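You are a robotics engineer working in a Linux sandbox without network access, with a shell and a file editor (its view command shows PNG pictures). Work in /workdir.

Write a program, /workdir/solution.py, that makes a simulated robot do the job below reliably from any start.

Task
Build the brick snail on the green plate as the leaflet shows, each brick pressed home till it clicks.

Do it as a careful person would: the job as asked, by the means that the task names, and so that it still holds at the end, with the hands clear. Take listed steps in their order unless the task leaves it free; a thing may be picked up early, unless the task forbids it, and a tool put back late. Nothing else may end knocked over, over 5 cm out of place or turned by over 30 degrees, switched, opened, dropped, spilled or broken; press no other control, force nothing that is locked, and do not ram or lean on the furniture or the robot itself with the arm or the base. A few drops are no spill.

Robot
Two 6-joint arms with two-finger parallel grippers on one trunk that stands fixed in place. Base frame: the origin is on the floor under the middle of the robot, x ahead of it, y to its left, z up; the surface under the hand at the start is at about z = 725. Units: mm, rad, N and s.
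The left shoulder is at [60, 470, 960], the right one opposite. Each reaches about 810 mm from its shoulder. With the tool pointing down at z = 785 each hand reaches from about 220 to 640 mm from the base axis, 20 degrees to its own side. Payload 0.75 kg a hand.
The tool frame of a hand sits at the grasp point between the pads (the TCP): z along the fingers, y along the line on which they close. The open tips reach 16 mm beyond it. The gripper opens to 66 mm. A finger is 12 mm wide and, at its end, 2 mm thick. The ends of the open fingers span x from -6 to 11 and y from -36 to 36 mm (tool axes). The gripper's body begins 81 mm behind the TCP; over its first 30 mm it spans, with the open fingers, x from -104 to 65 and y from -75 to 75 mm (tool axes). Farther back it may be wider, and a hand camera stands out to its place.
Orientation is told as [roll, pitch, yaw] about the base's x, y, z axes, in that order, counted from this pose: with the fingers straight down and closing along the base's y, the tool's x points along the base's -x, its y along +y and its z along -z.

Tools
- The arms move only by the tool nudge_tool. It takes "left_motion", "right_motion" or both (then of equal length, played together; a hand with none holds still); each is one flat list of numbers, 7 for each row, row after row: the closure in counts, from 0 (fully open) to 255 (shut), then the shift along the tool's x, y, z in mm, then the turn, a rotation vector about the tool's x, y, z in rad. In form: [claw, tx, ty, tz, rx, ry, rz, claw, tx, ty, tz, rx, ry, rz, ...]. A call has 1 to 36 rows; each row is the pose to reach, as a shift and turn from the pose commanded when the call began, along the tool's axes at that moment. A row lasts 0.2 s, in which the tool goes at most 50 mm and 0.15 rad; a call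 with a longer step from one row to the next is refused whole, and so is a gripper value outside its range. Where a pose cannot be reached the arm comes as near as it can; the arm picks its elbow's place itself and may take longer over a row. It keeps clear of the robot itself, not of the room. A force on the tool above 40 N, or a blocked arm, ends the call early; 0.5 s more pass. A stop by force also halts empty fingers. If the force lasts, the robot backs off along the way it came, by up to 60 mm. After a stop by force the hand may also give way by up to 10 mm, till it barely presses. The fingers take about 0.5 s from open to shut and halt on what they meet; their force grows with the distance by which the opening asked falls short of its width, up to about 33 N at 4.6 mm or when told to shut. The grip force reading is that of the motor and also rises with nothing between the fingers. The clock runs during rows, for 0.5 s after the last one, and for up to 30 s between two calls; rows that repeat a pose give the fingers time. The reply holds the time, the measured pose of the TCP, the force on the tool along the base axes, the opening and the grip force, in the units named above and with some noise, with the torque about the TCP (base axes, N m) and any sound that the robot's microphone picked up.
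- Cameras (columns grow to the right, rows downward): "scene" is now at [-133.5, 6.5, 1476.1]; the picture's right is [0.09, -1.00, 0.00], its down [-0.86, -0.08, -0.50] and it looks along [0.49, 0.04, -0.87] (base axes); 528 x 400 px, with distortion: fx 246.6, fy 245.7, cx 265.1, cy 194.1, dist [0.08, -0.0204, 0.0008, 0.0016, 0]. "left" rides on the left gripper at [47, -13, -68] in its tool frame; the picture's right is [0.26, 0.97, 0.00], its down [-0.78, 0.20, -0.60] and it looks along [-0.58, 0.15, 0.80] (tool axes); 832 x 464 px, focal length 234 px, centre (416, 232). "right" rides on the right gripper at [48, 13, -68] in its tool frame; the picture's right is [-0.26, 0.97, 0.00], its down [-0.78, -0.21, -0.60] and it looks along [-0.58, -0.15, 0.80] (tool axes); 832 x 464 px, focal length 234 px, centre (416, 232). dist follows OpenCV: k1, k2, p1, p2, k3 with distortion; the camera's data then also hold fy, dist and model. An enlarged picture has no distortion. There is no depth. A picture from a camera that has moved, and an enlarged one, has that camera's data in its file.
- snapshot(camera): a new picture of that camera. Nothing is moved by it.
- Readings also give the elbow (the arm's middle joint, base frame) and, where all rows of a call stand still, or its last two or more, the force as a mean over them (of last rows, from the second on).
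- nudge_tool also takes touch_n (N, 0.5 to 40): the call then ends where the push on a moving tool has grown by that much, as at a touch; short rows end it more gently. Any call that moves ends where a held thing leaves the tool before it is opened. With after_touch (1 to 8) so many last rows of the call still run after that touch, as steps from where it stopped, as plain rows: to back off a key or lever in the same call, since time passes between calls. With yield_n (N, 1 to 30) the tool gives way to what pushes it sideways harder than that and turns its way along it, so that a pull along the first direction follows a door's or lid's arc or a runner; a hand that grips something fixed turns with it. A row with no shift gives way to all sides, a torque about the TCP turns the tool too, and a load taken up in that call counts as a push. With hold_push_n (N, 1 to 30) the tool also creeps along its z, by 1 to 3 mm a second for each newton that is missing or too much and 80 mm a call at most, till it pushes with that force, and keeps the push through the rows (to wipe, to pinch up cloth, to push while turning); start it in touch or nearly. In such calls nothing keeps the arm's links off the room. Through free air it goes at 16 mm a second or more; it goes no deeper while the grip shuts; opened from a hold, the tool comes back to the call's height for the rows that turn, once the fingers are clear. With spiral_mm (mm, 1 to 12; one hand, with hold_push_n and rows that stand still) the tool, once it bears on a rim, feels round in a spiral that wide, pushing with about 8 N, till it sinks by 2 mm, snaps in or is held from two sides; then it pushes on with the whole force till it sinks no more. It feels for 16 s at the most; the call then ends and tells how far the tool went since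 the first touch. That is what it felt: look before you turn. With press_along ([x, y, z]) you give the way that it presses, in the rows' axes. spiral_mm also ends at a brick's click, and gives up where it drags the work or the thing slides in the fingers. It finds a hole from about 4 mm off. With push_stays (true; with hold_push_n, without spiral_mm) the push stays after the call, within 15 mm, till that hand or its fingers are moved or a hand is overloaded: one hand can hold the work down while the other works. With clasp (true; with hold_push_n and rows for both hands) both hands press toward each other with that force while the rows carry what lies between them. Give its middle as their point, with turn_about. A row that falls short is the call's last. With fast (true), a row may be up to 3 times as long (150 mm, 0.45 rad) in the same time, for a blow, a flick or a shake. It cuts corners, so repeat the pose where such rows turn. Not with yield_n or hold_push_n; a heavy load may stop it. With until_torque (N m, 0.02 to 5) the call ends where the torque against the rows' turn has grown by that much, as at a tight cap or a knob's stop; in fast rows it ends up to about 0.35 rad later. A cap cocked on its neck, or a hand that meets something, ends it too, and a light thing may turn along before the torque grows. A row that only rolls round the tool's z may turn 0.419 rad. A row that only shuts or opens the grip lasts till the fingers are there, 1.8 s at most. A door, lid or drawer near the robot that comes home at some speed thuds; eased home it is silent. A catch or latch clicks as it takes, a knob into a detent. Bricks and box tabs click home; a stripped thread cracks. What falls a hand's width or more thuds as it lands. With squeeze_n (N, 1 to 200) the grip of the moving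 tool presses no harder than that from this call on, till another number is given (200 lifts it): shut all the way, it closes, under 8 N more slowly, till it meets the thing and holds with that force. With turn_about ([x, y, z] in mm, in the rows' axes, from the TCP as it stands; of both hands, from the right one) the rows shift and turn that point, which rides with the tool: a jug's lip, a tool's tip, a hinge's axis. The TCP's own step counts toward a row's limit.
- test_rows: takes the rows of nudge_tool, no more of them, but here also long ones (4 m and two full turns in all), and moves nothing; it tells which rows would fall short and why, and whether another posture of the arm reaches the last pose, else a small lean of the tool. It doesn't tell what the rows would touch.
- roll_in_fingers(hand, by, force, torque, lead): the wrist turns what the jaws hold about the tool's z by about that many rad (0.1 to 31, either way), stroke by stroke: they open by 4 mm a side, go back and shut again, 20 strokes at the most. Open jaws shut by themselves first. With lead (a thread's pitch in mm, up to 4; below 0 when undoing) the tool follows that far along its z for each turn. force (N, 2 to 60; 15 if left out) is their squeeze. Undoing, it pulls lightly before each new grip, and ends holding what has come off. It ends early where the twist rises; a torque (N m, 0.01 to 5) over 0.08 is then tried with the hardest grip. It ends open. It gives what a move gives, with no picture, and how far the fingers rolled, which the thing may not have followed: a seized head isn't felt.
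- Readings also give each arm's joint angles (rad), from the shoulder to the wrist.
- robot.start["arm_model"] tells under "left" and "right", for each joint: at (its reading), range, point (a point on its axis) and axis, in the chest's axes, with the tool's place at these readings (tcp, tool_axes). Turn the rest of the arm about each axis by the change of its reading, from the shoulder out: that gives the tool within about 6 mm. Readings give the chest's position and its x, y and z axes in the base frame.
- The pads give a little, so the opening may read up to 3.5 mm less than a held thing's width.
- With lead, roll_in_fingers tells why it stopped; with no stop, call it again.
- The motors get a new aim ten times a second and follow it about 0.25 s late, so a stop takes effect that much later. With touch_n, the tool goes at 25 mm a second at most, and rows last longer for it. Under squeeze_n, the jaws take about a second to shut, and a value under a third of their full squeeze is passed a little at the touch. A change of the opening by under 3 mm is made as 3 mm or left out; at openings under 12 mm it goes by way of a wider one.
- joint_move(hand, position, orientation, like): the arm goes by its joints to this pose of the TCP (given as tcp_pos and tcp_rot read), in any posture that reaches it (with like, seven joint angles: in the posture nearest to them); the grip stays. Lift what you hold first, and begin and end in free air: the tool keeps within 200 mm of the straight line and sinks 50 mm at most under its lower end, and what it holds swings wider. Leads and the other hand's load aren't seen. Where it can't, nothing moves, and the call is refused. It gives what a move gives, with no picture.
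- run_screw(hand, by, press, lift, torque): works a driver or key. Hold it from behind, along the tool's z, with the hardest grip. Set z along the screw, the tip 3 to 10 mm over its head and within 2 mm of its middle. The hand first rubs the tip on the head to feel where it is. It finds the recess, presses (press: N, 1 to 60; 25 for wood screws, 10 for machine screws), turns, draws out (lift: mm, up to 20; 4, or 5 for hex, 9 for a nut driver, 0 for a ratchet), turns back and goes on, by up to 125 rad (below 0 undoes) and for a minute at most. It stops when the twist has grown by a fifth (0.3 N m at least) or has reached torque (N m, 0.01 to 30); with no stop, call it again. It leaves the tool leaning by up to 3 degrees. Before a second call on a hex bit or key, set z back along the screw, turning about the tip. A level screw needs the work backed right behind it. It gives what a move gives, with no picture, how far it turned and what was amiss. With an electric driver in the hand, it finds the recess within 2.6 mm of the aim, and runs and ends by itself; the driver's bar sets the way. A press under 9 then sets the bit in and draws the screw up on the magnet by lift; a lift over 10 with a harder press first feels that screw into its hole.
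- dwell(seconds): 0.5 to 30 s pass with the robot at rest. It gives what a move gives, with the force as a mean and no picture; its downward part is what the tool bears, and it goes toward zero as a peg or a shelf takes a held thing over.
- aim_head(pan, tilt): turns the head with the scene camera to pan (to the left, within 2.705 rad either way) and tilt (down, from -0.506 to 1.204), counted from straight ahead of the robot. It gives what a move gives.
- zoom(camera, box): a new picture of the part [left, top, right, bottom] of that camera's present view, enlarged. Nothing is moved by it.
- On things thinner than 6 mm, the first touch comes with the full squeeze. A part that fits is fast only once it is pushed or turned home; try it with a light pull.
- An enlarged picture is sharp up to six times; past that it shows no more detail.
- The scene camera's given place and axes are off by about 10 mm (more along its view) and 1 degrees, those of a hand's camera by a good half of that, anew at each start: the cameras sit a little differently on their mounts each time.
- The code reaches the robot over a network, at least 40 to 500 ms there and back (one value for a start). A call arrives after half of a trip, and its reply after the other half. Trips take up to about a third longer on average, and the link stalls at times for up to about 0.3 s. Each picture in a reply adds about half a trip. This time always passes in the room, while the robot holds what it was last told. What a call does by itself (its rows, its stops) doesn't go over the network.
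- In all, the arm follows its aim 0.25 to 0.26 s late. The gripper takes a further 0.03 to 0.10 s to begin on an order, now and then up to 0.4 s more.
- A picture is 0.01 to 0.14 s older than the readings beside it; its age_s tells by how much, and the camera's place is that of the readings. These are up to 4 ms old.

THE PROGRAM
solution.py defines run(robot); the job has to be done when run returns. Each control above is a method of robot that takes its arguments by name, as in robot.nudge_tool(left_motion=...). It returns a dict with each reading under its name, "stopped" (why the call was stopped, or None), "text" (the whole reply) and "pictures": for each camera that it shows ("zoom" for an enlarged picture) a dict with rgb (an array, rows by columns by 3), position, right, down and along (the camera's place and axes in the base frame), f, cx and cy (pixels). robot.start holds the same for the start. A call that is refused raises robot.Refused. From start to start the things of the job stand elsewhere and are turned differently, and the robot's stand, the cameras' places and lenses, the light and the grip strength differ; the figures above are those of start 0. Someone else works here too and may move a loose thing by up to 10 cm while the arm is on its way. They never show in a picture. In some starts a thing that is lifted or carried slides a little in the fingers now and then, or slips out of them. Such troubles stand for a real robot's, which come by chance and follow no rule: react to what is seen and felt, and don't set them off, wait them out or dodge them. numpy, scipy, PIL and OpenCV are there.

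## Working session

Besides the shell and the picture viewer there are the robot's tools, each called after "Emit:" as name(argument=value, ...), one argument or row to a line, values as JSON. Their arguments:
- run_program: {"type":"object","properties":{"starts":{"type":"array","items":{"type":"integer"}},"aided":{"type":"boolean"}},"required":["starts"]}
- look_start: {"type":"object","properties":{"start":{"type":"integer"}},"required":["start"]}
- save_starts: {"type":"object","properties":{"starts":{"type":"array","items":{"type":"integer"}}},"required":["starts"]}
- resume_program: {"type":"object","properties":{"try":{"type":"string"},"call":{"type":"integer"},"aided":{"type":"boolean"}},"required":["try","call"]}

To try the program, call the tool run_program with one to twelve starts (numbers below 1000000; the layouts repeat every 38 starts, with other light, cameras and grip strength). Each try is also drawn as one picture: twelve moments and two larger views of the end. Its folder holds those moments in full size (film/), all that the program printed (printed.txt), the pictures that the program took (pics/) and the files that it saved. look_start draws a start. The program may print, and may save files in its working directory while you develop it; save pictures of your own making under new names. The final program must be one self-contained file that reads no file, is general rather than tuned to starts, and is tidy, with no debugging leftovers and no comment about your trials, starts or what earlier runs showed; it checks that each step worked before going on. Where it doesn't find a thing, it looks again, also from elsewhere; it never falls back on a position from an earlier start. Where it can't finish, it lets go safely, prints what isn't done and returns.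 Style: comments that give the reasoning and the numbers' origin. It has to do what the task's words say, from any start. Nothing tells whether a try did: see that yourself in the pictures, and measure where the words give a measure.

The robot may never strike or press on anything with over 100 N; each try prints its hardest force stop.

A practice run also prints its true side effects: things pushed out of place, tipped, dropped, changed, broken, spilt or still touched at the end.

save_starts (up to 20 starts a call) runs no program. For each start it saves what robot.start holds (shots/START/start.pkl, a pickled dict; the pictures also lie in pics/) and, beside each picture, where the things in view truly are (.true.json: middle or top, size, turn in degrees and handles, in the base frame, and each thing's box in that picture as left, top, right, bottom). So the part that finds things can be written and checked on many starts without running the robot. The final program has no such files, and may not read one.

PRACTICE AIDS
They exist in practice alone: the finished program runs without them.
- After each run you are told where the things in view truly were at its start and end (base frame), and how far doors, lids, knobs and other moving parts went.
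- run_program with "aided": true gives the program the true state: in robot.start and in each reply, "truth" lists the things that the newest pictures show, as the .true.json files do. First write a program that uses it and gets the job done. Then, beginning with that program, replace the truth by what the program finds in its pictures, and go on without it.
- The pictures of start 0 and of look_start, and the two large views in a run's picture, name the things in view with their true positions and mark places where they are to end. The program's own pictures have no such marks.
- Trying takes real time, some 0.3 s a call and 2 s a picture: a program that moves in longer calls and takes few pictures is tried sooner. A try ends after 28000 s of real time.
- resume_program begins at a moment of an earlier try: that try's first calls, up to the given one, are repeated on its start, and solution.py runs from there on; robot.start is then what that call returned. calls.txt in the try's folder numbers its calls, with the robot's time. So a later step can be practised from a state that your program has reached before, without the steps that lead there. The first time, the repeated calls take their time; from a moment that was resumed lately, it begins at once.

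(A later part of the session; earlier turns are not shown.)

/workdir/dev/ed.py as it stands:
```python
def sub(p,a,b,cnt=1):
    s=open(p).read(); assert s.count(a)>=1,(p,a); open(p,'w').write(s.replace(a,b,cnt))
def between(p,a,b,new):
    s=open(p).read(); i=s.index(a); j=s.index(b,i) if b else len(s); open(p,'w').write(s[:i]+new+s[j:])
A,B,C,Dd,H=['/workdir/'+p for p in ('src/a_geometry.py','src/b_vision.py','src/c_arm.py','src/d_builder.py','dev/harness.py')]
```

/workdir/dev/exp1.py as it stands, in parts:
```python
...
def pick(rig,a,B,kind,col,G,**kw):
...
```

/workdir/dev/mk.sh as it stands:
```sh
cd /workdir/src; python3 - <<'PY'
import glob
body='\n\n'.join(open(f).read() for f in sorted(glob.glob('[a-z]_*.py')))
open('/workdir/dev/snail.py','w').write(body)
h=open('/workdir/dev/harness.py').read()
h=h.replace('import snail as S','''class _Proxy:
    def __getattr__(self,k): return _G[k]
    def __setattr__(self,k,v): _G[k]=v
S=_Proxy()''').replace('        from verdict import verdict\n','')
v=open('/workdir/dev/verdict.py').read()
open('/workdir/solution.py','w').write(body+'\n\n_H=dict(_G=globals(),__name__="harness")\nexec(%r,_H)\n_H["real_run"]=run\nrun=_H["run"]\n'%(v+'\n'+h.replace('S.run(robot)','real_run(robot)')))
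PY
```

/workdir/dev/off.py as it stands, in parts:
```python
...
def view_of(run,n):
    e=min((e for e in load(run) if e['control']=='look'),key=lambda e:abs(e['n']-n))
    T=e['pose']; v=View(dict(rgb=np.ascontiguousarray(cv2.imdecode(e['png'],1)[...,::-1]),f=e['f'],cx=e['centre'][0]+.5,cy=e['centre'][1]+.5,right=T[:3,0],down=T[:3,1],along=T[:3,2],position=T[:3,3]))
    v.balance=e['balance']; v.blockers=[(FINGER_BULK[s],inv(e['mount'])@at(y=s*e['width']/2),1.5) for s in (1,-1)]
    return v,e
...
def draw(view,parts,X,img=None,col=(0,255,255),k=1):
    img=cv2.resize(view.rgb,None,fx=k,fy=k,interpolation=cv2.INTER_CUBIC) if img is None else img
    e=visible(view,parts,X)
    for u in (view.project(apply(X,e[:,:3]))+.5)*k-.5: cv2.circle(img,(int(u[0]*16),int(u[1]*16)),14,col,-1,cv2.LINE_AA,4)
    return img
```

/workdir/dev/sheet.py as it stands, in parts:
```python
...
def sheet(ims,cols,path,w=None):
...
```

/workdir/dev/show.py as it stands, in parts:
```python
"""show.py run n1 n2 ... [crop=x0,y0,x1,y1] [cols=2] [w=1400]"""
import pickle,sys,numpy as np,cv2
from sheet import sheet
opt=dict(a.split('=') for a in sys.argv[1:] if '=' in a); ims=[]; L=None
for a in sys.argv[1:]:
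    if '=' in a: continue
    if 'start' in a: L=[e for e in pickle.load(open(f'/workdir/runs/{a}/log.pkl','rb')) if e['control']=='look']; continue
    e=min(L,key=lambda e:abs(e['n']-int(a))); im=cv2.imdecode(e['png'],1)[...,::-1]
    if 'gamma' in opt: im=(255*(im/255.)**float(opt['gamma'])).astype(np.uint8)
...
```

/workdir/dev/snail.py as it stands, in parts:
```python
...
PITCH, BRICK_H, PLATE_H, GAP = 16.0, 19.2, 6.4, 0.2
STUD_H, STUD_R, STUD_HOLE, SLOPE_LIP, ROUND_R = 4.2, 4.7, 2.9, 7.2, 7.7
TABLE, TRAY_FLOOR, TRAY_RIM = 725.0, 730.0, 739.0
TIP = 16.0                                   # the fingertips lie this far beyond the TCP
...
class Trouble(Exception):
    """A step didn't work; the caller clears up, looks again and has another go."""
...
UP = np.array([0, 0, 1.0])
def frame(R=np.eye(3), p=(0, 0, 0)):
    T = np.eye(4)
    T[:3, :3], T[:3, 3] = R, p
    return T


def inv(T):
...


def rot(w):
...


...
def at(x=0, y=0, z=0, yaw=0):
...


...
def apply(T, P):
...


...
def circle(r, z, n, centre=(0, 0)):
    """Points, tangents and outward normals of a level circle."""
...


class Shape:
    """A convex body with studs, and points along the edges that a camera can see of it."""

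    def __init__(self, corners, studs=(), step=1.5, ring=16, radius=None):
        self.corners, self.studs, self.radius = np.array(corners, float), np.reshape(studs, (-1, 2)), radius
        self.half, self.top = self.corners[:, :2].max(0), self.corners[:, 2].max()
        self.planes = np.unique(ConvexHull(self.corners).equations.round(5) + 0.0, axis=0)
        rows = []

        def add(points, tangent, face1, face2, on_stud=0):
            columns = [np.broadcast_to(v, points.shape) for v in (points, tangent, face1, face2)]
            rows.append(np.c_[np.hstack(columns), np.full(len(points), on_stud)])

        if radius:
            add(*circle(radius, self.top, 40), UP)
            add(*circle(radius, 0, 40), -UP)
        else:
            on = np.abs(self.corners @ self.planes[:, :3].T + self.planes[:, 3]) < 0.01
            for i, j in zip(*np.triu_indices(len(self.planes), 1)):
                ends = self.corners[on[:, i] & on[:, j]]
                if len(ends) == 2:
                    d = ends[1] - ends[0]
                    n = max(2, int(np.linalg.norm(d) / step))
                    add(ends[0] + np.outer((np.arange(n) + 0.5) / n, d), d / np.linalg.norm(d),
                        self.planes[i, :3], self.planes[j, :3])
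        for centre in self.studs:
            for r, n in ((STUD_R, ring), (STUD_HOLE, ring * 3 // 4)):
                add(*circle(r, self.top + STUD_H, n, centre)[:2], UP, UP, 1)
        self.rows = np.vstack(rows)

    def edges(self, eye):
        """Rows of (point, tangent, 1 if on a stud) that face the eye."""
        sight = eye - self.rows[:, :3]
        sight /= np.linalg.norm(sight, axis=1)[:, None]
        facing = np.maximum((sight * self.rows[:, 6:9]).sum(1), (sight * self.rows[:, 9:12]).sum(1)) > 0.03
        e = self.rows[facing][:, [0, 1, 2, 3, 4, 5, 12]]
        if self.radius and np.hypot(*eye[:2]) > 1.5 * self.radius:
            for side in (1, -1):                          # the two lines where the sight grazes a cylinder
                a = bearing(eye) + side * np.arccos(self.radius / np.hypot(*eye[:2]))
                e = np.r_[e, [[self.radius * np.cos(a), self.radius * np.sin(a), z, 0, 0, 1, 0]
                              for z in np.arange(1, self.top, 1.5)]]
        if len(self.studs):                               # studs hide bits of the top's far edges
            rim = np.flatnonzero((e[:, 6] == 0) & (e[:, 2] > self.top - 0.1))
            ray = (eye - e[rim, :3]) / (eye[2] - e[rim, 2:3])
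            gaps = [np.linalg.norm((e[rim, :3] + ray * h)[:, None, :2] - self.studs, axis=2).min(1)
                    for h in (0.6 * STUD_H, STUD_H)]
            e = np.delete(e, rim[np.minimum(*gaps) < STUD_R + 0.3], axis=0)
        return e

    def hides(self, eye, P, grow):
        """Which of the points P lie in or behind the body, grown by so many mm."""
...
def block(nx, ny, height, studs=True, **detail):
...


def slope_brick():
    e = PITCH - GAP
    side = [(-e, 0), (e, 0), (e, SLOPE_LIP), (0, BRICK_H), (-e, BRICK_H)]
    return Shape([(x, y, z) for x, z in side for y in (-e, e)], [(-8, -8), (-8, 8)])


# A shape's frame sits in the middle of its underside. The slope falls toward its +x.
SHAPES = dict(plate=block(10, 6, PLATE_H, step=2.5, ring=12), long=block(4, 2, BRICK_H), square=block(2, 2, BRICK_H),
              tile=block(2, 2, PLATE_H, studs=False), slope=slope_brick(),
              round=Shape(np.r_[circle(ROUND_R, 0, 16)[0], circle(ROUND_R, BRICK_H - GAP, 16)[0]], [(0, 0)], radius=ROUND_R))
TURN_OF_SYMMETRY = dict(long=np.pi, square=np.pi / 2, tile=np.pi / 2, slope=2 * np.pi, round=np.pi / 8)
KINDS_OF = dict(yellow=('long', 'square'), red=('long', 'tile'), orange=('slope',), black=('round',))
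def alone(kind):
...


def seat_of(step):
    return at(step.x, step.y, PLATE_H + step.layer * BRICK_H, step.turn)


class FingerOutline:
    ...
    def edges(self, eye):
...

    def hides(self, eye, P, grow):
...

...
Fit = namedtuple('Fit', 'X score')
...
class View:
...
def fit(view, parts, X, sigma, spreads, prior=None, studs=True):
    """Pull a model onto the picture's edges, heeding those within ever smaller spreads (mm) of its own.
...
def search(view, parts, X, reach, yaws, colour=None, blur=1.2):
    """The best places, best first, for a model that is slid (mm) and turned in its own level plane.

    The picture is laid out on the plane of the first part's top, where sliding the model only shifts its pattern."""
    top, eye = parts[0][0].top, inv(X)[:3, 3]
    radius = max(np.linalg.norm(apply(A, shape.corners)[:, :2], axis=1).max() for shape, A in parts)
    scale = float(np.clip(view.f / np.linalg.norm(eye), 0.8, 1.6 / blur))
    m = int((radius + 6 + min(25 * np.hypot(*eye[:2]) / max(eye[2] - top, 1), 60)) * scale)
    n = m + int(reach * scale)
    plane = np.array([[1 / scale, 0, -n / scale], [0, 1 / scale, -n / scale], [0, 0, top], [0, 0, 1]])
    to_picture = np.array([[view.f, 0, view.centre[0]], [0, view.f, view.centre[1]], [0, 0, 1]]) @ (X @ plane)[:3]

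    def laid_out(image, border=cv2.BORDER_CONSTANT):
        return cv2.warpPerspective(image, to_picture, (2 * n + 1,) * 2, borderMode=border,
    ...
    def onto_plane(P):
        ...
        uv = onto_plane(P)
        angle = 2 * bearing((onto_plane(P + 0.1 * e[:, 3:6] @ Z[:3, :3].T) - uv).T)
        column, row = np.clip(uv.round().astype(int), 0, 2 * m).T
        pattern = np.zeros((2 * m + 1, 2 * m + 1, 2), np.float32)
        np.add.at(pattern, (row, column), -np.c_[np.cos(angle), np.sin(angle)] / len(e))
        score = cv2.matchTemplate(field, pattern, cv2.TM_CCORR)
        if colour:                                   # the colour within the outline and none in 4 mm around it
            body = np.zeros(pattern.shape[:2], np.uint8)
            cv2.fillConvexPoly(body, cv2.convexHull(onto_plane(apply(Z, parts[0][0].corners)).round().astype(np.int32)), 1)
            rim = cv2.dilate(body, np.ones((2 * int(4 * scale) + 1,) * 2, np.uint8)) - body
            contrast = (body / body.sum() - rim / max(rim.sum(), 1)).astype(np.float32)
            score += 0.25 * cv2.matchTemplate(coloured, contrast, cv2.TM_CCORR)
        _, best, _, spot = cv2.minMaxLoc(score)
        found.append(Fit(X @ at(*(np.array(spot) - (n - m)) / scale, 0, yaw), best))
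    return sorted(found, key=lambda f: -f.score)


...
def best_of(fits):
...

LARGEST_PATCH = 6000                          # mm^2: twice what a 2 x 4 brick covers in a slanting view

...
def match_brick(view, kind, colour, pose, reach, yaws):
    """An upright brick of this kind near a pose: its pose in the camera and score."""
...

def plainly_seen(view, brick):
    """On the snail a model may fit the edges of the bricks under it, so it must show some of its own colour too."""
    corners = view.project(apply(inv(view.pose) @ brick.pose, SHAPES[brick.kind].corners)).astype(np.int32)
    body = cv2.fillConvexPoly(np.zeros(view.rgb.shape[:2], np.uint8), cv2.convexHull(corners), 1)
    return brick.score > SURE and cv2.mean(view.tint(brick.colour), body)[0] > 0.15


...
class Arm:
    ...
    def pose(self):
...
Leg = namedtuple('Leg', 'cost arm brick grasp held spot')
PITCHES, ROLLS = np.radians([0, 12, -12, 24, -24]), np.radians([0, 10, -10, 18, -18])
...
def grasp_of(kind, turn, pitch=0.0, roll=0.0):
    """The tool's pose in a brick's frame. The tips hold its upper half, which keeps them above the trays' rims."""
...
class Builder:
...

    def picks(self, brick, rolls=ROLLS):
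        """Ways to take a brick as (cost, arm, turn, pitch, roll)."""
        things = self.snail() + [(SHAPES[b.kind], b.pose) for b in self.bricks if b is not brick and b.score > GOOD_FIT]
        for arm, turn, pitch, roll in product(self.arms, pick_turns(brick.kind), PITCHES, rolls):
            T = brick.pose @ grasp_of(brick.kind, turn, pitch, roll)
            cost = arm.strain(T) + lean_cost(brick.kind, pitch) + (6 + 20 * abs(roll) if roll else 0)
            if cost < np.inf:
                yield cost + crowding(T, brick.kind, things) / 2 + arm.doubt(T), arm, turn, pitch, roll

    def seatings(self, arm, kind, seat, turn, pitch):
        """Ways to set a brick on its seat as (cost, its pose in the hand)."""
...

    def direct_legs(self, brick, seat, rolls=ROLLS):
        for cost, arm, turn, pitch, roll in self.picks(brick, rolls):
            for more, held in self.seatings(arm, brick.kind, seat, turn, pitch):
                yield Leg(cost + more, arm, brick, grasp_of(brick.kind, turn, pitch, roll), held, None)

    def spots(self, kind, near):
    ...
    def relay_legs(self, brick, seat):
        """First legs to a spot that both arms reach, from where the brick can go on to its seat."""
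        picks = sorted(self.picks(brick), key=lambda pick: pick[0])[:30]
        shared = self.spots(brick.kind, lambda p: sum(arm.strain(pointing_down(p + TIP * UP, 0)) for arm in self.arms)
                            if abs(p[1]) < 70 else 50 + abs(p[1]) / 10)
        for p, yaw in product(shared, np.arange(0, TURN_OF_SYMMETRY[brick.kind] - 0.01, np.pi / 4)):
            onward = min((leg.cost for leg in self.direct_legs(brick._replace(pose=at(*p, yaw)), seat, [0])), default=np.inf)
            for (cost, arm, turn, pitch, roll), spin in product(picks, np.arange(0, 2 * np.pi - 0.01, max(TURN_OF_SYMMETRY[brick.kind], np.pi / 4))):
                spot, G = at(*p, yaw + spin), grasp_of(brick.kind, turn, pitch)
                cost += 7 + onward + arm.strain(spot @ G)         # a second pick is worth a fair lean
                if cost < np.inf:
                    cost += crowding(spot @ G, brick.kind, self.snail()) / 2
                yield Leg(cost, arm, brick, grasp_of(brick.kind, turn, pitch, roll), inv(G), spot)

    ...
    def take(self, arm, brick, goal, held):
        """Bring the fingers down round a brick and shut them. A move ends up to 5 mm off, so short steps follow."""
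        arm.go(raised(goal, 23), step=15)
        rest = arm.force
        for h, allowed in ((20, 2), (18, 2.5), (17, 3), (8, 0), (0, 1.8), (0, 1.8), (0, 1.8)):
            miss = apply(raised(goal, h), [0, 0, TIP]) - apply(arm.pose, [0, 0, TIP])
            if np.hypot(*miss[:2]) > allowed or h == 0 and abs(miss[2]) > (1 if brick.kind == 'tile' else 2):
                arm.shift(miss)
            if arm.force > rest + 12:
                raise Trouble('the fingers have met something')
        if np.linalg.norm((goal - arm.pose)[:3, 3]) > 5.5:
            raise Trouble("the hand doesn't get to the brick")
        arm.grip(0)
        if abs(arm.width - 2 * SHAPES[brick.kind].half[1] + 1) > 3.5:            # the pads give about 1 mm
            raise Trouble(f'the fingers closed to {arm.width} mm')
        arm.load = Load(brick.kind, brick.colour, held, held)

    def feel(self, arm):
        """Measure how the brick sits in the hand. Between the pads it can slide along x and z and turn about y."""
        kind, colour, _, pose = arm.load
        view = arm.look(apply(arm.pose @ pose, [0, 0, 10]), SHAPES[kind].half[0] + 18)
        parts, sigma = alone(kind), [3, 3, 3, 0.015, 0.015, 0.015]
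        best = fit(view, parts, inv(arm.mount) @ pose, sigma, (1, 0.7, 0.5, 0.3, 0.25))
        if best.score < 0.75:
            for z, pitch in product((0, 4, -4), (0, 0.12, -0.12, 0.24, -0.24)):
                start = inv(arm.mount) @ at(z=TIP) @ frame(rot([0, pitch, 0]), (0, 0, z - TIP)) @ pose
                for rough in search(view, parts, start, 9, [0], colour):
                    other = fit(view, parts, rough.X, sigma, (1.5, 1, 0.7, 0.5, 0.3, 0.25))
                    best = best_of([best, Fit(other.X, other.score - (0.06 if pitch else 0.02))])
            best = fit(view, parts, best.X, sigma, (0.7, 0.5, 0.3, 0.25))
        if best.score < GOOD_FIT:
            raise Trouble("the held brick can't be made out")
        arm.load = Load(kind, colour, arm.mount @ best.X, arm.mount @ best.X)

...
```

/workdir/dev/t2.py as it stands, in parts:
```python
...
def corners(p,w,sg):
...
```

View /workdir/pics/show.png

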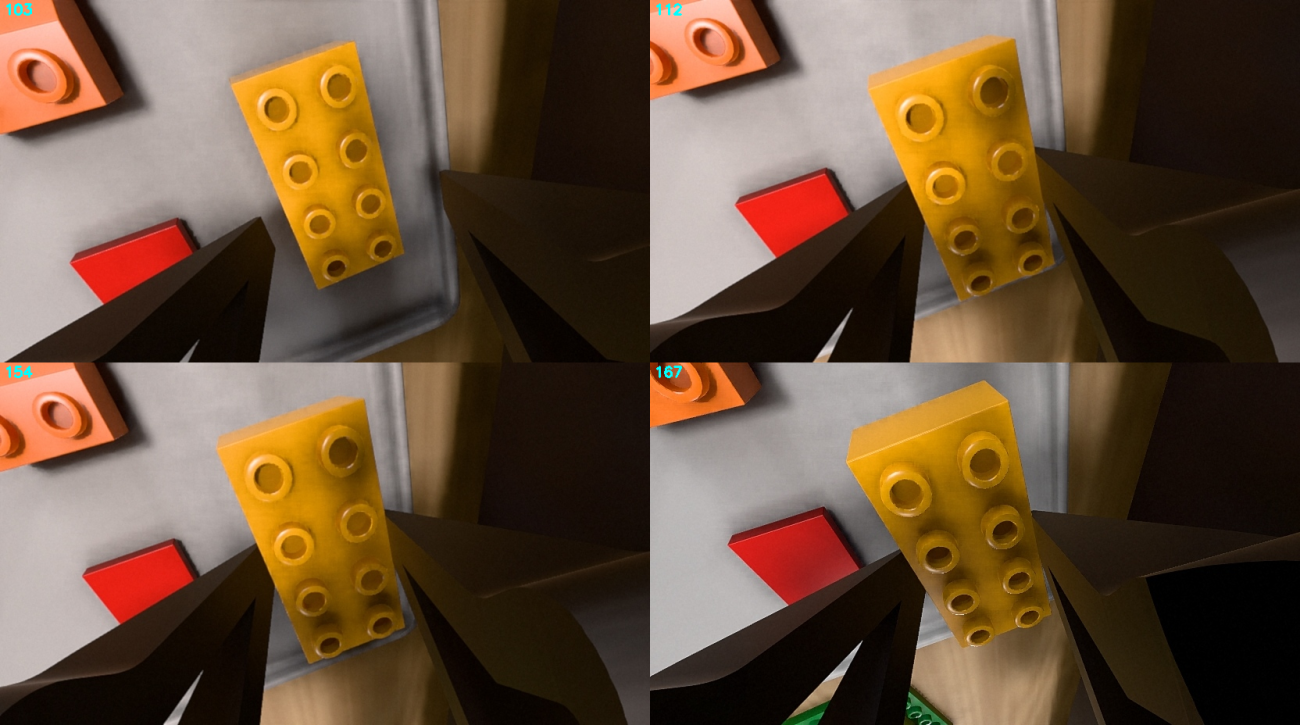

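```bash
cd /workdir/dev && cat > e22.py <<'E'
from ed import *
# rolled picks only for relays
sub(Dd,"    def picks(self, brick, rolls=ROLLS):","    def picks(self, brick, rolls):")
sub(Dd,'''    def direct_legs(self, brick, seat, rolls=ROLLS):
        for cost, arm, turn, pitch, roll in self.picks(brick, rolls):
            for more, held in self.seatings(arm, brick.kind, seat, turn, pitch):
                yield Leg(cost + more, arm, brick, grasp_of(brick.kind, turn, pitch, roll), held, None)
''','''    def direct_legs(self, brick, seat):
        for cost, arm, turn, pitch, _ in self.picks(brick, [0]):
            for more, held in self.seatings(arm, brick.kind, seat, turn, pitch):
                yield Leg(cost + more, arm, brick, grasp_of(brick.kind, turn, pitch), held, None)
''')
sub(Dd,'''        """First legs to a spot that both arms reach, from where the brick can go on to its seat."""
        picks = sorted(self.picks(brick), key=lambda pick: pick[0])[:30]''','''        """First legs to a spot that both arms reach, from where the brick can go on to its seat.

        Close to the platform the hand has to roll, and then holds the brick by its edges: good enough for this leg."""
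        picks = sorted(self.picks(brick, ROLLS), key=lambda pick: pick[0])[:30]''')
sub(Dd,"self.direct_legs(brick._replace(pose=at(*p, yaw)), seat, [0])","self.direct_legs(brick._replace(pose=at(*p, yaw)), seat)")
sub(Dd,"spot, G = at(*p, yaw + spin), grasp_of(brick.kind, turn, pitch)","spot, G = at(*p, yaw + spin), grasp_of(brick.kind, turn, pitch, roll)")
sub(Dd,"yield Leg(cost, arm, brick, grasp_of(brick.kind, turn, pitch, roll), inv(G), spot)","yield Leg(cost, arm, brick, G, inv(G), spot)")
sub(Dd,'''            for z, pitch in product((0, 4, -4), (0, 0.12, -0.12, 0.24, -0.24)):
                start = inv(arm.mount) @ at(z=TIP) @ frame(rot([0, pitch, 0]), (0, 0, z - TIP)) @ pose
                for rough in search(view, parts, start, 9, [0], colour):
                    other = fit(view, parts, rough.X, sigma, (1.5, 1, 0.7, 0.5, 0.3, 0.25))
                    best = best_of([best, Fit(other.X, other.score - (0.06 if pitch else 0.02))])
''','''            tilts = [(0, pitch) for pitch in (0, 0.12, -0.12, 0.24, -0.24)] + [(0.2, 0), (-0.2, 0)]
            for z, tilt in product((0, 4, -4), tilts):
                start = inv(arm.mount) @ at(z=TIP) @ frame(rot([*tilt, 0]), (0, 0, z - TIP)) @ pose
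                for rough in search(view, parts, start, 9, [0], colour):
                    other = fit(view, parts, rough.X, sigma, (1.5, 1, 0.7, 0.5, 0.3, 0.25))
                    best = best_of([best, Fit(other.X, other.score - (0.06 if any(tilt) else 0.02))])
''')
sub(Dd,'''            if arm.force > rest + 12:
                raise Trouble('the fingers have met something')
''','''            if arm.force > rest + 12:                            # the table, or else something in the way
                break
''')
E
python3 e22.py; cd ..; sh dev/mk.sh; python3 dev/names.py; python3 dev/show.py 2>/dev/null; cd dev; python3 show.py 017_start0 461 648 017_start2 221 423 017_start4 254 017_start6 47 017_start8 301 017_start12 338 017_start14 178 cols=3 w=1500
```

```text
undefined side in top
longest line 149 lines 1524
```

View /workdir/pics/show.png

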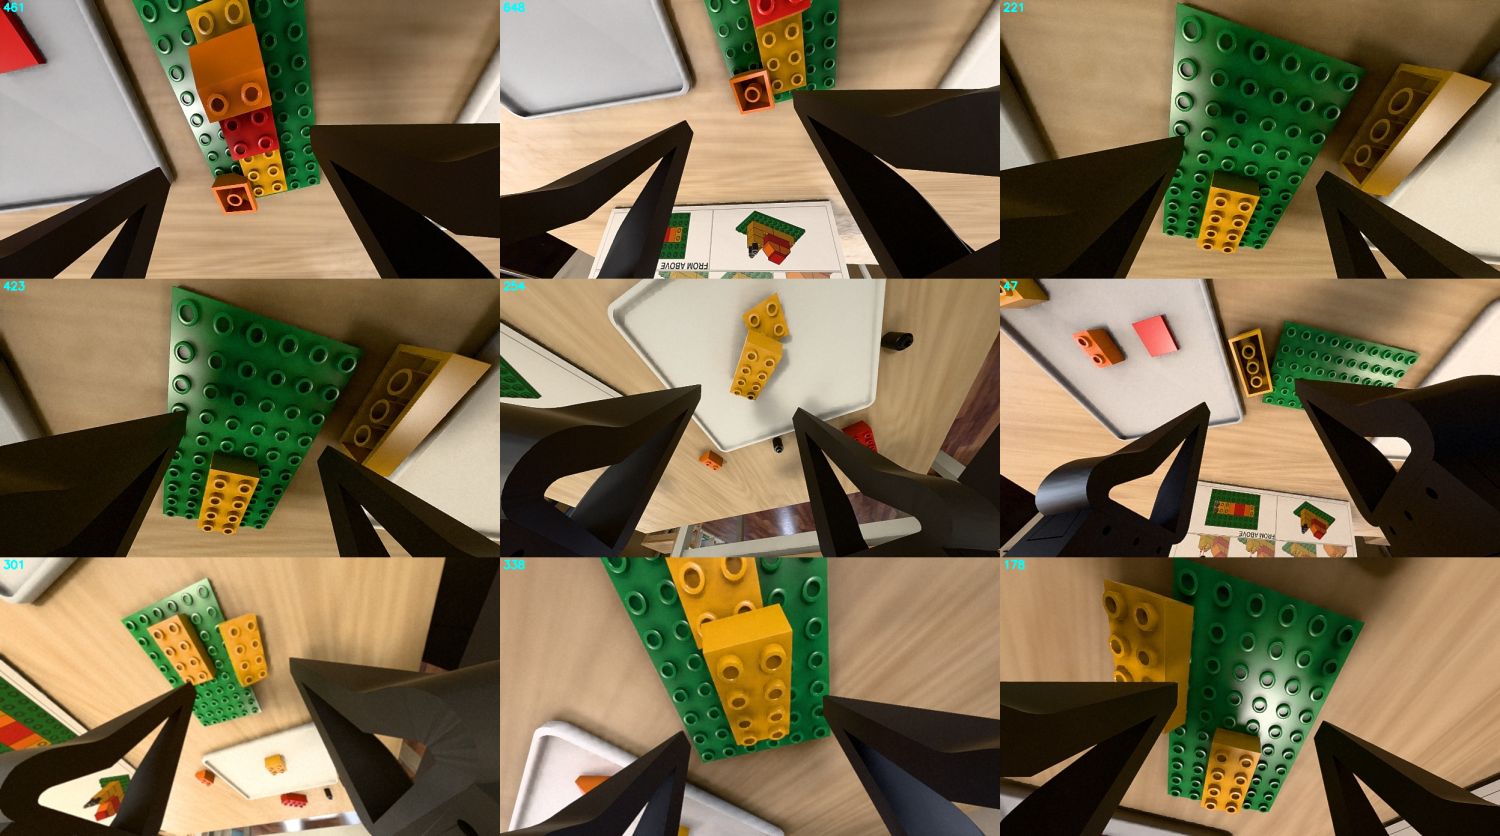

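```bash
cd /workdir/dev && cat > e23.py <<'E'
from ed import *
sub(A,"STUD_H, STUD_R, STUD_HOLE, SLOPE_LIP, ROUND_R = 4.2, 4.7, 2.9, 7.2, 7.7","STUD_H, STUD_R, STUD_HOLE, SLOPE_LIP, ROUND_R, TUBE_R, WALL = 4.2, 4.7, 2.9, 7.2, 7.7, 6.5, 2.4")
between(A,"class Shape:","    def edges(self, eye):",'''class Shape:
    """A convex body with studs, and points along the edges that a camera can see of it.

    tubes are the places along x of those in its hollow underside, which shows when a brick has fallen over."""

    def __init__(self, corners, studs=(), tubes=(), step=1.5, ring=16, radius=None):
        self.corners, self.studs, self.radius = np.array(corners, float), np.reshape(studs, (-1, 2)), radius
        self.half, self.top = self.corners[:, :2].max(0), self.corners[:, 2].max()
        self.planes = np.unique(ConvexHull(self.corners).equations.round(5) + 0.0, axis=0)
        self.hull = np.vstack([self.corners] + [circle(STUD_R, self.top + STUD_H, 8, centre)[0] for centre in self.studs])
        rows = []

        def add(points, tangent, face1, face2, on_stud=0):
            columns = [np.broadcast_to(v, points.shape) for v in (points, tangent, face1, face2)]
            rows.append(np.c_[np.hstack(columns), np.full(len(points), on_stud)])

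        if radius:
            add(*circle(radius, self.top, 40), UP)
            add(*circle(radius, 0, 40), -UP)
            add(*circle(STUD_R, 0, ring)[:2], -UP, -UP)
        else:
            on = np.abs(self.corners @ self.planes[:, :3].T + self.planes[:, 3]) < 0.01
            for i, j in zip(*np.triu_indices(len(self.planes), 1)):
                ends, faces = self.corners[on[:, i] & on[:, j]], self.planes[[i, j], :3]
                if len(ends) == 2:
                    d = ends[1] - ends[0]
                    n = max(2, int(np.linalg.norm(d) / step))
                    points = ends[0] + np.outer((np.arange(n) + 0.5) / n, d)
                    add(points, d / np.linalg.norm(d), *faces)
                    if len(tubes) and not ends[:, 2].any():
                        add(points[1:-1] - WALL * (faces.sum(0) + UP), d / np.linalg.norm(d), -UP, -UP)
        for x, r in product(tubes, (TUBE_R, STUD_R)):
            add(*circle(r, 0, ring, (x, 0))[:2], -UP, -UP)
        for centre in self.studs:
            add(*circle(STUD_R, self.top + STUD_H, ring, centre), UP, 1)
            add(*circle(STUD_HOLE, self.top + STUD_H, ring * 3 // 4, centre)[:2], UP, UP, 1)
        self.rows = np.vstack(rows)

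''')
sub(A,'''        if len(self.studs):                               # studs hide bits of the top's far edges
''','''        if eye[2] < self.top + STUD_H + 1:                # from the side or from below, the body may hide its studs
            return e[(e[:, 6] == 0) | ~self.hides(eye, e[:, :3], 0)]
        if len(self.studs):                               # from above, studs hide bits of the top's far edges
''')
sub(A,"[(-8, -8), (-8, 8)])","[(-8, -8), (-8, 8)], [0])")
sub(A,'''SHAPES = dict(plate=block(10, 6, PLATE_H, step=2.5, ring=12), long=block(4, 2, BRICK_H), square=block(2, 2, BRICK_H),
              tile=block(2, 2, PLATE_H, studs=False), slope=slope_brick(),
''','''SHAPES = dict(plate=block(10, 6, PLATE_H, step=2.5, ring=12), long=block(4, 2, BRICK_H, tubes=[-PITCH, 0, PITCH]),
              square=block(2, 2, BRICK_H, tubes=[0]), tile=block(2, 2, PLATE_H, studs=False, tubes=[0]), slope=slope_brick(),
''')
sub(A,'''def seat_of(step):''','''def resting(kind, R):
    """The pose of a brick that is turned by R and has its lowest point on the plane z = 0, under its middle."""
    middle = R @ [0, 0, SHAPES[kind].top / 2]
    return frame(R, [-middle[0], -middle[1], -(SHAPES[kind].hull @ R[2]).min()])


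def seat_of(step):''')
sub(B,"    top, eye = parts[0][0].top, inv(X)[:3, 3]\n","    corners, eye = apply(parts[0][1], parts[0][0].corners), inv(X)[:3, 3]\n    top = corners[:, 2].max()\n")
sub(B,"cv2.convexHull(onto_plane(apply(Z, parts[0][0].corners))","cv2.convexHull(onto_plane(apply(Z, corners))")
sub(B,'''def plainly_seen(''','''def match_fallen(view, kind, colour, place):
    """A brick that leans or has fallen over near a place. It is sought at tilts of every eighth of a half turn."""
    tilts = product(np.arange(0, TURN_OF_SYMMETRY[kind] - 0.01, np.pi / 2), np.arange(1, 9) * np.pi / 8)
    poses, yaws = [resting(kind, rot([tilt, 0, 0]) @ rot([0, 0, turn])) for turn, tilt in tilts], np.arange(48) * np.pi / 24
    rough = [Fit(f.X @ A, f.score) for A in poses
             for f in search(view, [(SHAPES[kind], A)], inv(view.pose) @ place, 35, yaws, colour)[:2]]
    return best_of(fit(view, alone(kind), f.X, LOOSELY, (2.5, 2, 1.5, 1, 0.7, 0.5, 0.3, 0.25))
                   for f in sorted(rough, key=lambda f: -f.score)[:10])


def plainly_seen(''')
sub(B,"LARGEST_PATCH = 6000 ","LOOSELY = [10, 10, 10, 0.15, 0.15, 0.15]\nLARGEST_PATCH = 6000 ")
E
python3 e23.py; sh mk.sh; grep -h -E "LIE" ../runs/017_start{0,2,4,6,8,10,12,14}/printed.txt | cut -c1-200 | awk '!s[substr($0,index($0,"LIE"))]++' | head -40
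cat > t34.py <<'E'
from off import *
import time
cases=[('017_start0',461,'orange','slope',(390,325)),('017_start0',648,'orange','slope',(420,150)),('017_start2',221,'yellow','long',(690,210)),('017_start2',423,'yellow','long',(690,210)),('017_start4',254,'yellow','long',(425,145)),('017_start6',47,'yellow','long',(415,140)),('017_start8',301,'yellow','long',(405,150)),('017_start12',338,'yellow','long',(410,200)),('017_start14',178,'yellow','long',(240,150))]
ims=[]
for run,n,col,kind,px in cases:
    v,e=view_of(run,n)
    ray=v.pose[:3,:3]@np.r_[(np.array(px)-v.centre)/v.f,1]; p=v.pose[:3,3]+ray*(739-v.pose[2,3])/ray[2]
    place=at(p[0],p[1],730)
    out=[]
    for k in KINDS_OF[col]:
        t=time.time(); up=match_brick(v,k,col,place,22,np.arange(0,TURN_OF_SYMMETRY[k],np.pi/24)); f=match_fallen(v,k,col,place); P=v.pose@f.X
        print(run,n,k,'up %.2f'%up.score,'fallen %.2f'%f.score,'tilt %.0f'%np.degrees(np.arccos(P[2,2])),apply(P,[0,0,11.7]).round(),'low %.0f'%apply(P,SHAPES[k].hull)[:,2].min(),'%.1fs'%(time.time()-t))
        out.append((f.score,k,f.X))
    _,k,X=max(out,key=lambda o:o[0]); ims.append(draw(v,alone(k),X))
sheet(ims,3,'/workdir/pics/show.png',1800)
E
python3 t34.py
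```

```text
[75 98s] LIE [('yellow two-by-four', [226, -302, 742], 0), ('yellow two-by-four', [311, -125, 747], 0), ('yellow two-by-two ', [334, 114, 742], 0), ('yellow two-by-two ', [235, -381, 742], 0)]
[184 202s] LIE [('yellow two-by-four', [490, -299, 737], 0), ('yellow two-by-four', [311, -126, 743], 0), ('yellow two-by-two ', [334, 114, 742], 0), ('yellow two-by-two ', [235, -381, 742], 0)]
[205 234s] LIE [('yellow two-by-four', [455, -273, 737], 0), ('yellow two-by-four', [311, -126, 743], 0), ('yellow two-by-two ', [334, 114, 742], 0), ('yellow two-by-two ', [235, -381, 742], 0)]
[362 413s] LIE [('orange two-by-two ', [289, -268, 748], 1), ('orange two-by-two ', [402, 117, 742], 0)]
[457 527s] LIE [('orange two-by-two ', [304, -131, 782], 0), ('orange two-by-two ', [397, -136, 746], 169)]
[44 79s] LIE [('yellow two-by-four', [326, -139, 742], 0), ('yellow two-by-four', [400, 158, 741], 90), ('yellow two-by-two ', [384, 264, 742], 0), ('yellow two-by-two ', [326, -219, 742], 0)]
[217 408s] LIE [('yellow two-by-four', [479, 70, 743], 0), ('yellow two-by-four', [400, 158, 741], 90), ('yellow two-by-two ', [384, 264, 742], 0), ('yellow two-by-two ', [326, -219, 742], 0)]
[45 64s] LIE [('yellow two-by-four', [313, -147, 742], 0), ('yellow two-by-four', [413, 310, 753], 23), ('yellow two-by-two ', [386, 279, 742], 0), ('yellow two-by-two ', [325, -227, 742], 0)]
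[379 618s] LIE [('yellow two-by-four', [409, 51, 743], 0), ('yellow two-by-four', [413, 310, 753], 23), ('yellow two-by-two ', [386, 279, 742], 0), ('yellow two-by-two ', [325, -227, 742], 0)]
[45 72s] LIE [('yellow two-by-four', [375, -175, 738], 177), ('yellow two-by-four', [319, 321, 737], 0), ('yellow two-by-two ', [382, 118, 742], 0), ('yellow two-by-two ', [335, -390, 742], 0)]
[424 470s] LIE [('yellow two-by-four', [503, -127, 737], 179), ('yellow two-by-four', [319, 321, 737], 0), ('yellow two-by-two ', [382, 118, 742], 0), ('yellow two-by-two ', [335, -390, 742], 0)]
[806 885s] LIE [('yellow two-by-four', [295, -24, 737], 180), ('yellow two-by-four', [319, 321, 737], 0), ('yellow two-by-two ', [382, 118, 742], 0), ('yellow two-by-two ', [335, -390, 742], 0)]
[835 929s] LIE [('yellow two-by-four', [533, 329, 737], 180), ('yellow two-by-four', [319, 321, 737], 0), ('yellow two-by-two ', [382, 118, 742], 0), ('yellow two-by-two ', [335, -390, 742], 0)]
[47 66s] LIE [('yellow two-by-four', [392, -164, 747], 0), ('yellow two-by-four', [480, 153, 742], 0), ('yellow two-by-two ', [389, 82, 742], 0), ('yellow two-by-two ', [327, -423, 742], 0)]
[150 186s] LIE [('yellow two-by-four', [399, -162, 743], 0), ('yellow two-by-four', [344, -136, 742], 22), ('yellow two-by-two ', [389, 82, 742], 0), ('yellow two-by-two ', [327, -423, 742], 0)]
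[108 136s] LIE [('yellow two-by-four', [313, 29, 747], 0), ('yellow two-by-four', [384, 67, 743], 0), ('yellow two-by-two ', [389, 232, 742], 0), ('yellow two-by-two ', [308, -300, 742], 0)]
[175 230s] LIE [('red two-by-four br', [466, 410, 768], 0), ('red two-by-two bui', [340, -188, 733], 0)]
[539 540s] LIE [('red two-by-four br', [486, 103, 737], 180), ('red two-by-two bui', [340, -188, 733], 0)]
[642 642s] LIE [('red two-by-four br', [377, 429, 737], 180), ('red two-by-two bui', [340, -188, 733], 0)]
[668 675s] LIE [('red two-by-four br', [480, 430, 737], 179), ('red two-by-two bui', [340, -188, 733], 0)]
[47 78s] LIE [('yellow two-by-four', [481, -126, 747], 0), ('yellow two-by-four', [353, 270, 737], 0), ('yellow two-by-two ', [389, 82, 742], 0), ('yellow two-by-two ', [303, -421, 742], 0)]
[202 285s] LIE [('yellow two-by-four', [475, -124, 743], 0), ('yellow two-by-four', [427, -94, 755], 23), ('yellow two-by-two ', [389, 82, 742], 0), ('yellow two-by-two ', [303, -421, 742], 0)]
[45 67s] LIE [('yellow two-by-four', [333, -188, 742], 0), ('yellow two-by-four', [475, 24, 747], 0), ('yellow two-by-two ', [383, 214, 742], 0), ('yellow two-by-two ', [335, -268, 742], 0)]
[174 219s] LIE [('yellow two-by-four', [410, 53, 742], 22), ('yellow two-by-four', [474, -2, 743], 0), ('yellow two-by-two ', [383, 214, 742], 0), ('yellow two-by-two ', [335, -268, 742], 0)]
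017_start0 461 slope up 0.40 fallen 0.65 tilt 169 [ 404. -137.  745.] low 731 15.4s
017_start0 648 slope up 0.34 fallen 0.61 tilt 169 [ 401. -138.  744.] low 730 11.4s
017_start2 221 long up 0.25 fallen 0.63 tilt 140 [399. 188. 757.] low 729 10.8s
017_start2 221 square up 0.29 fallen 0.56 tilt 86 [394. 156. 750.] low 734 4.6s
017_start2 423 long up 0.25 fallen 0.65 tilt 38 [399. 184. 765.] low 736 12.0s
017_start2 423 square up 0.27 fallen 0.55 tilt 86 [394. 158. 749.] low 733 4.9s
017_start4 254 long up 0.33 fallen 0.80 tilt 22 [410. 326. 750.] low 727 5.6s
017_start4 254 square up 0.47 fallen 0.52 tilt 19 [420. 337. 743.] low 726 2.5s
017_start6 47 long up 0.47 fallen 0.67 tilt 177 [ 374. -167.  736.] low 723 6.8s
017_start6 47 square up 0.45 fallen 0.65 tilt 92 [ 379. -161.  751.] low 735 2.2s
017_start8 301 long up 0.31 fallen 0.65 tilt 22 [ 339. -132.  742.] low 725 6.6s
017_start8 301 square up 0.33 fallen 0.55 tilt 22 [ 337. -148.  743.] low 726 2.8s
017_start12 338 long up 0.27 fallen 0.75 tilt 23 [427. -97. 755.] low 731 7.3s
017_start12 338 square up 0.26 fallen 0.62 tilt 22 [416. -88. 750.] low 732 3.3s
017_start14 178 long up 0.41 fallen 0.80 tilt 21 [418.  57. 742.] low 725 8.4s
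017_start14 178 square up 0.37 fallen 0.72 tilt 21 [416.  73. 742.] low 725 3.7s
```

View /workdir/pics/show.png

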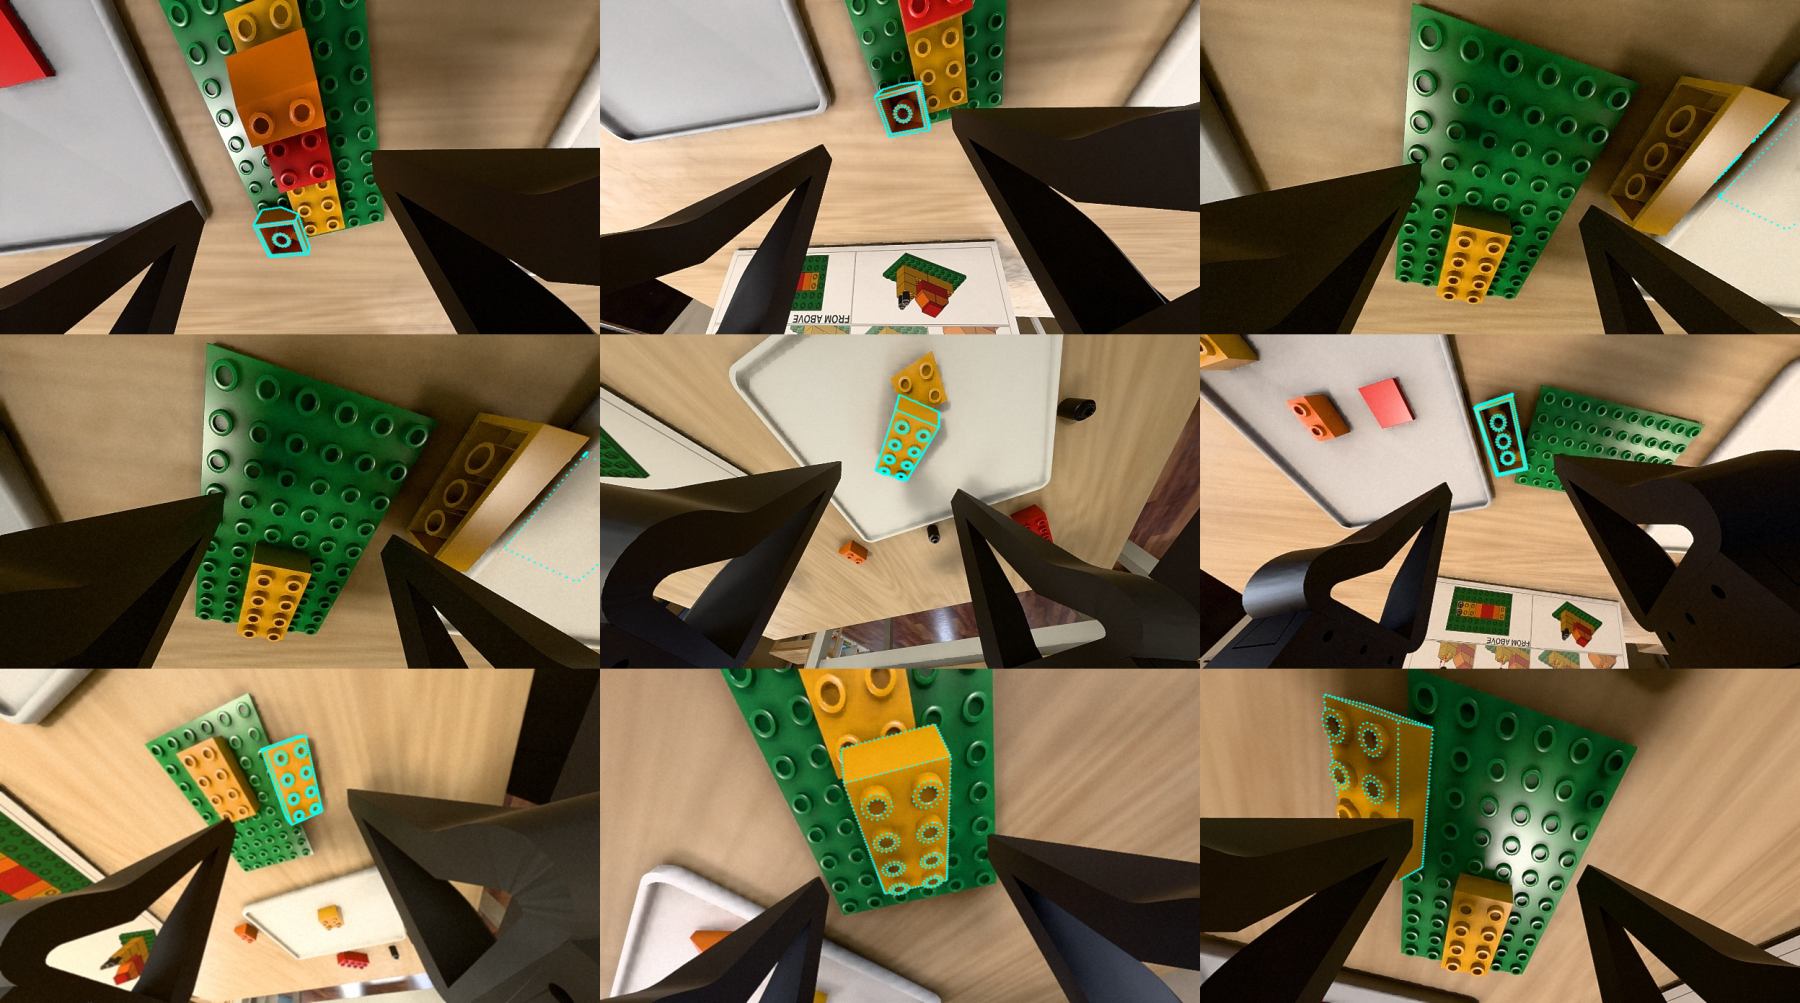

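```bash
cd /workdir && python3 - <<'E'
import glob,re,numpy as np,collections
S=collections.defaultdict(list)
for f in sorted(glob.glob('runs/01[4568]*/printed.txt')):
    kind=None;sp=[]
    for l in open(f):
        m=re.search(r'PLAN (\w+) \w+ (left|right)',l)
        if m: kind=m[1]; sp=[]
        m=re.search(r'spy (\S+)',l)
        if m: sp.append(float(m[1]))
        m=re.search(r'feel (\S+)',l)
        if m and len(sp)==2: S[kind].append(sp+[float(m[1])]); sp=[]
for k,v in S.items():
    v=np.array(v); print(k,len(v),[np.sort(v[:,i])[:6].tolist() for i in range(3)])
E
```

```text
long 123 [[0.49, 0.49, 0.5, 0.59, 0.61, 0.65], [0.75, 0.76, 0.76, 0.78, 0.79, 0.79], [0.46, 0.76, 0.78, 0.78, 0.78, 0.78]]
slope 88 [[0.56, 0.6, 0.6, 0.61, 0.62, 0.62], [0.74, 0.77, 0.77, 0.77, 0.77, 0.77], [0.7, 0.76, 0.76, 0.76, 0.76, 0.76]]
tile 46 [[0.63, 0.65, 0.67, 0.68, 0.7, 0.71], [0.88, 0.89, 0.91, 0.91, 0.91, 0.91], [0.84, 0.87, 0.88, 0.88, 0.89, 0.9]]
square 81 [[0.52, 0.53, 0.55, 0.56, 0.58, 0.61], [0.78, 0.78, 0.8, 0.8, 0.8, 0.8], [0.78, 0.79, 0.79, 0.8, 0.8, 0.8]]
round 82 [[0.51, 0.6, 0.6, 0.61, 0.61, 0.61], [0.56, 0.56, 0.69, 0.7, 0.7, 0.7], [0.68, 0.68, 0.7, 0.7, 0.7, 0.7]]
```

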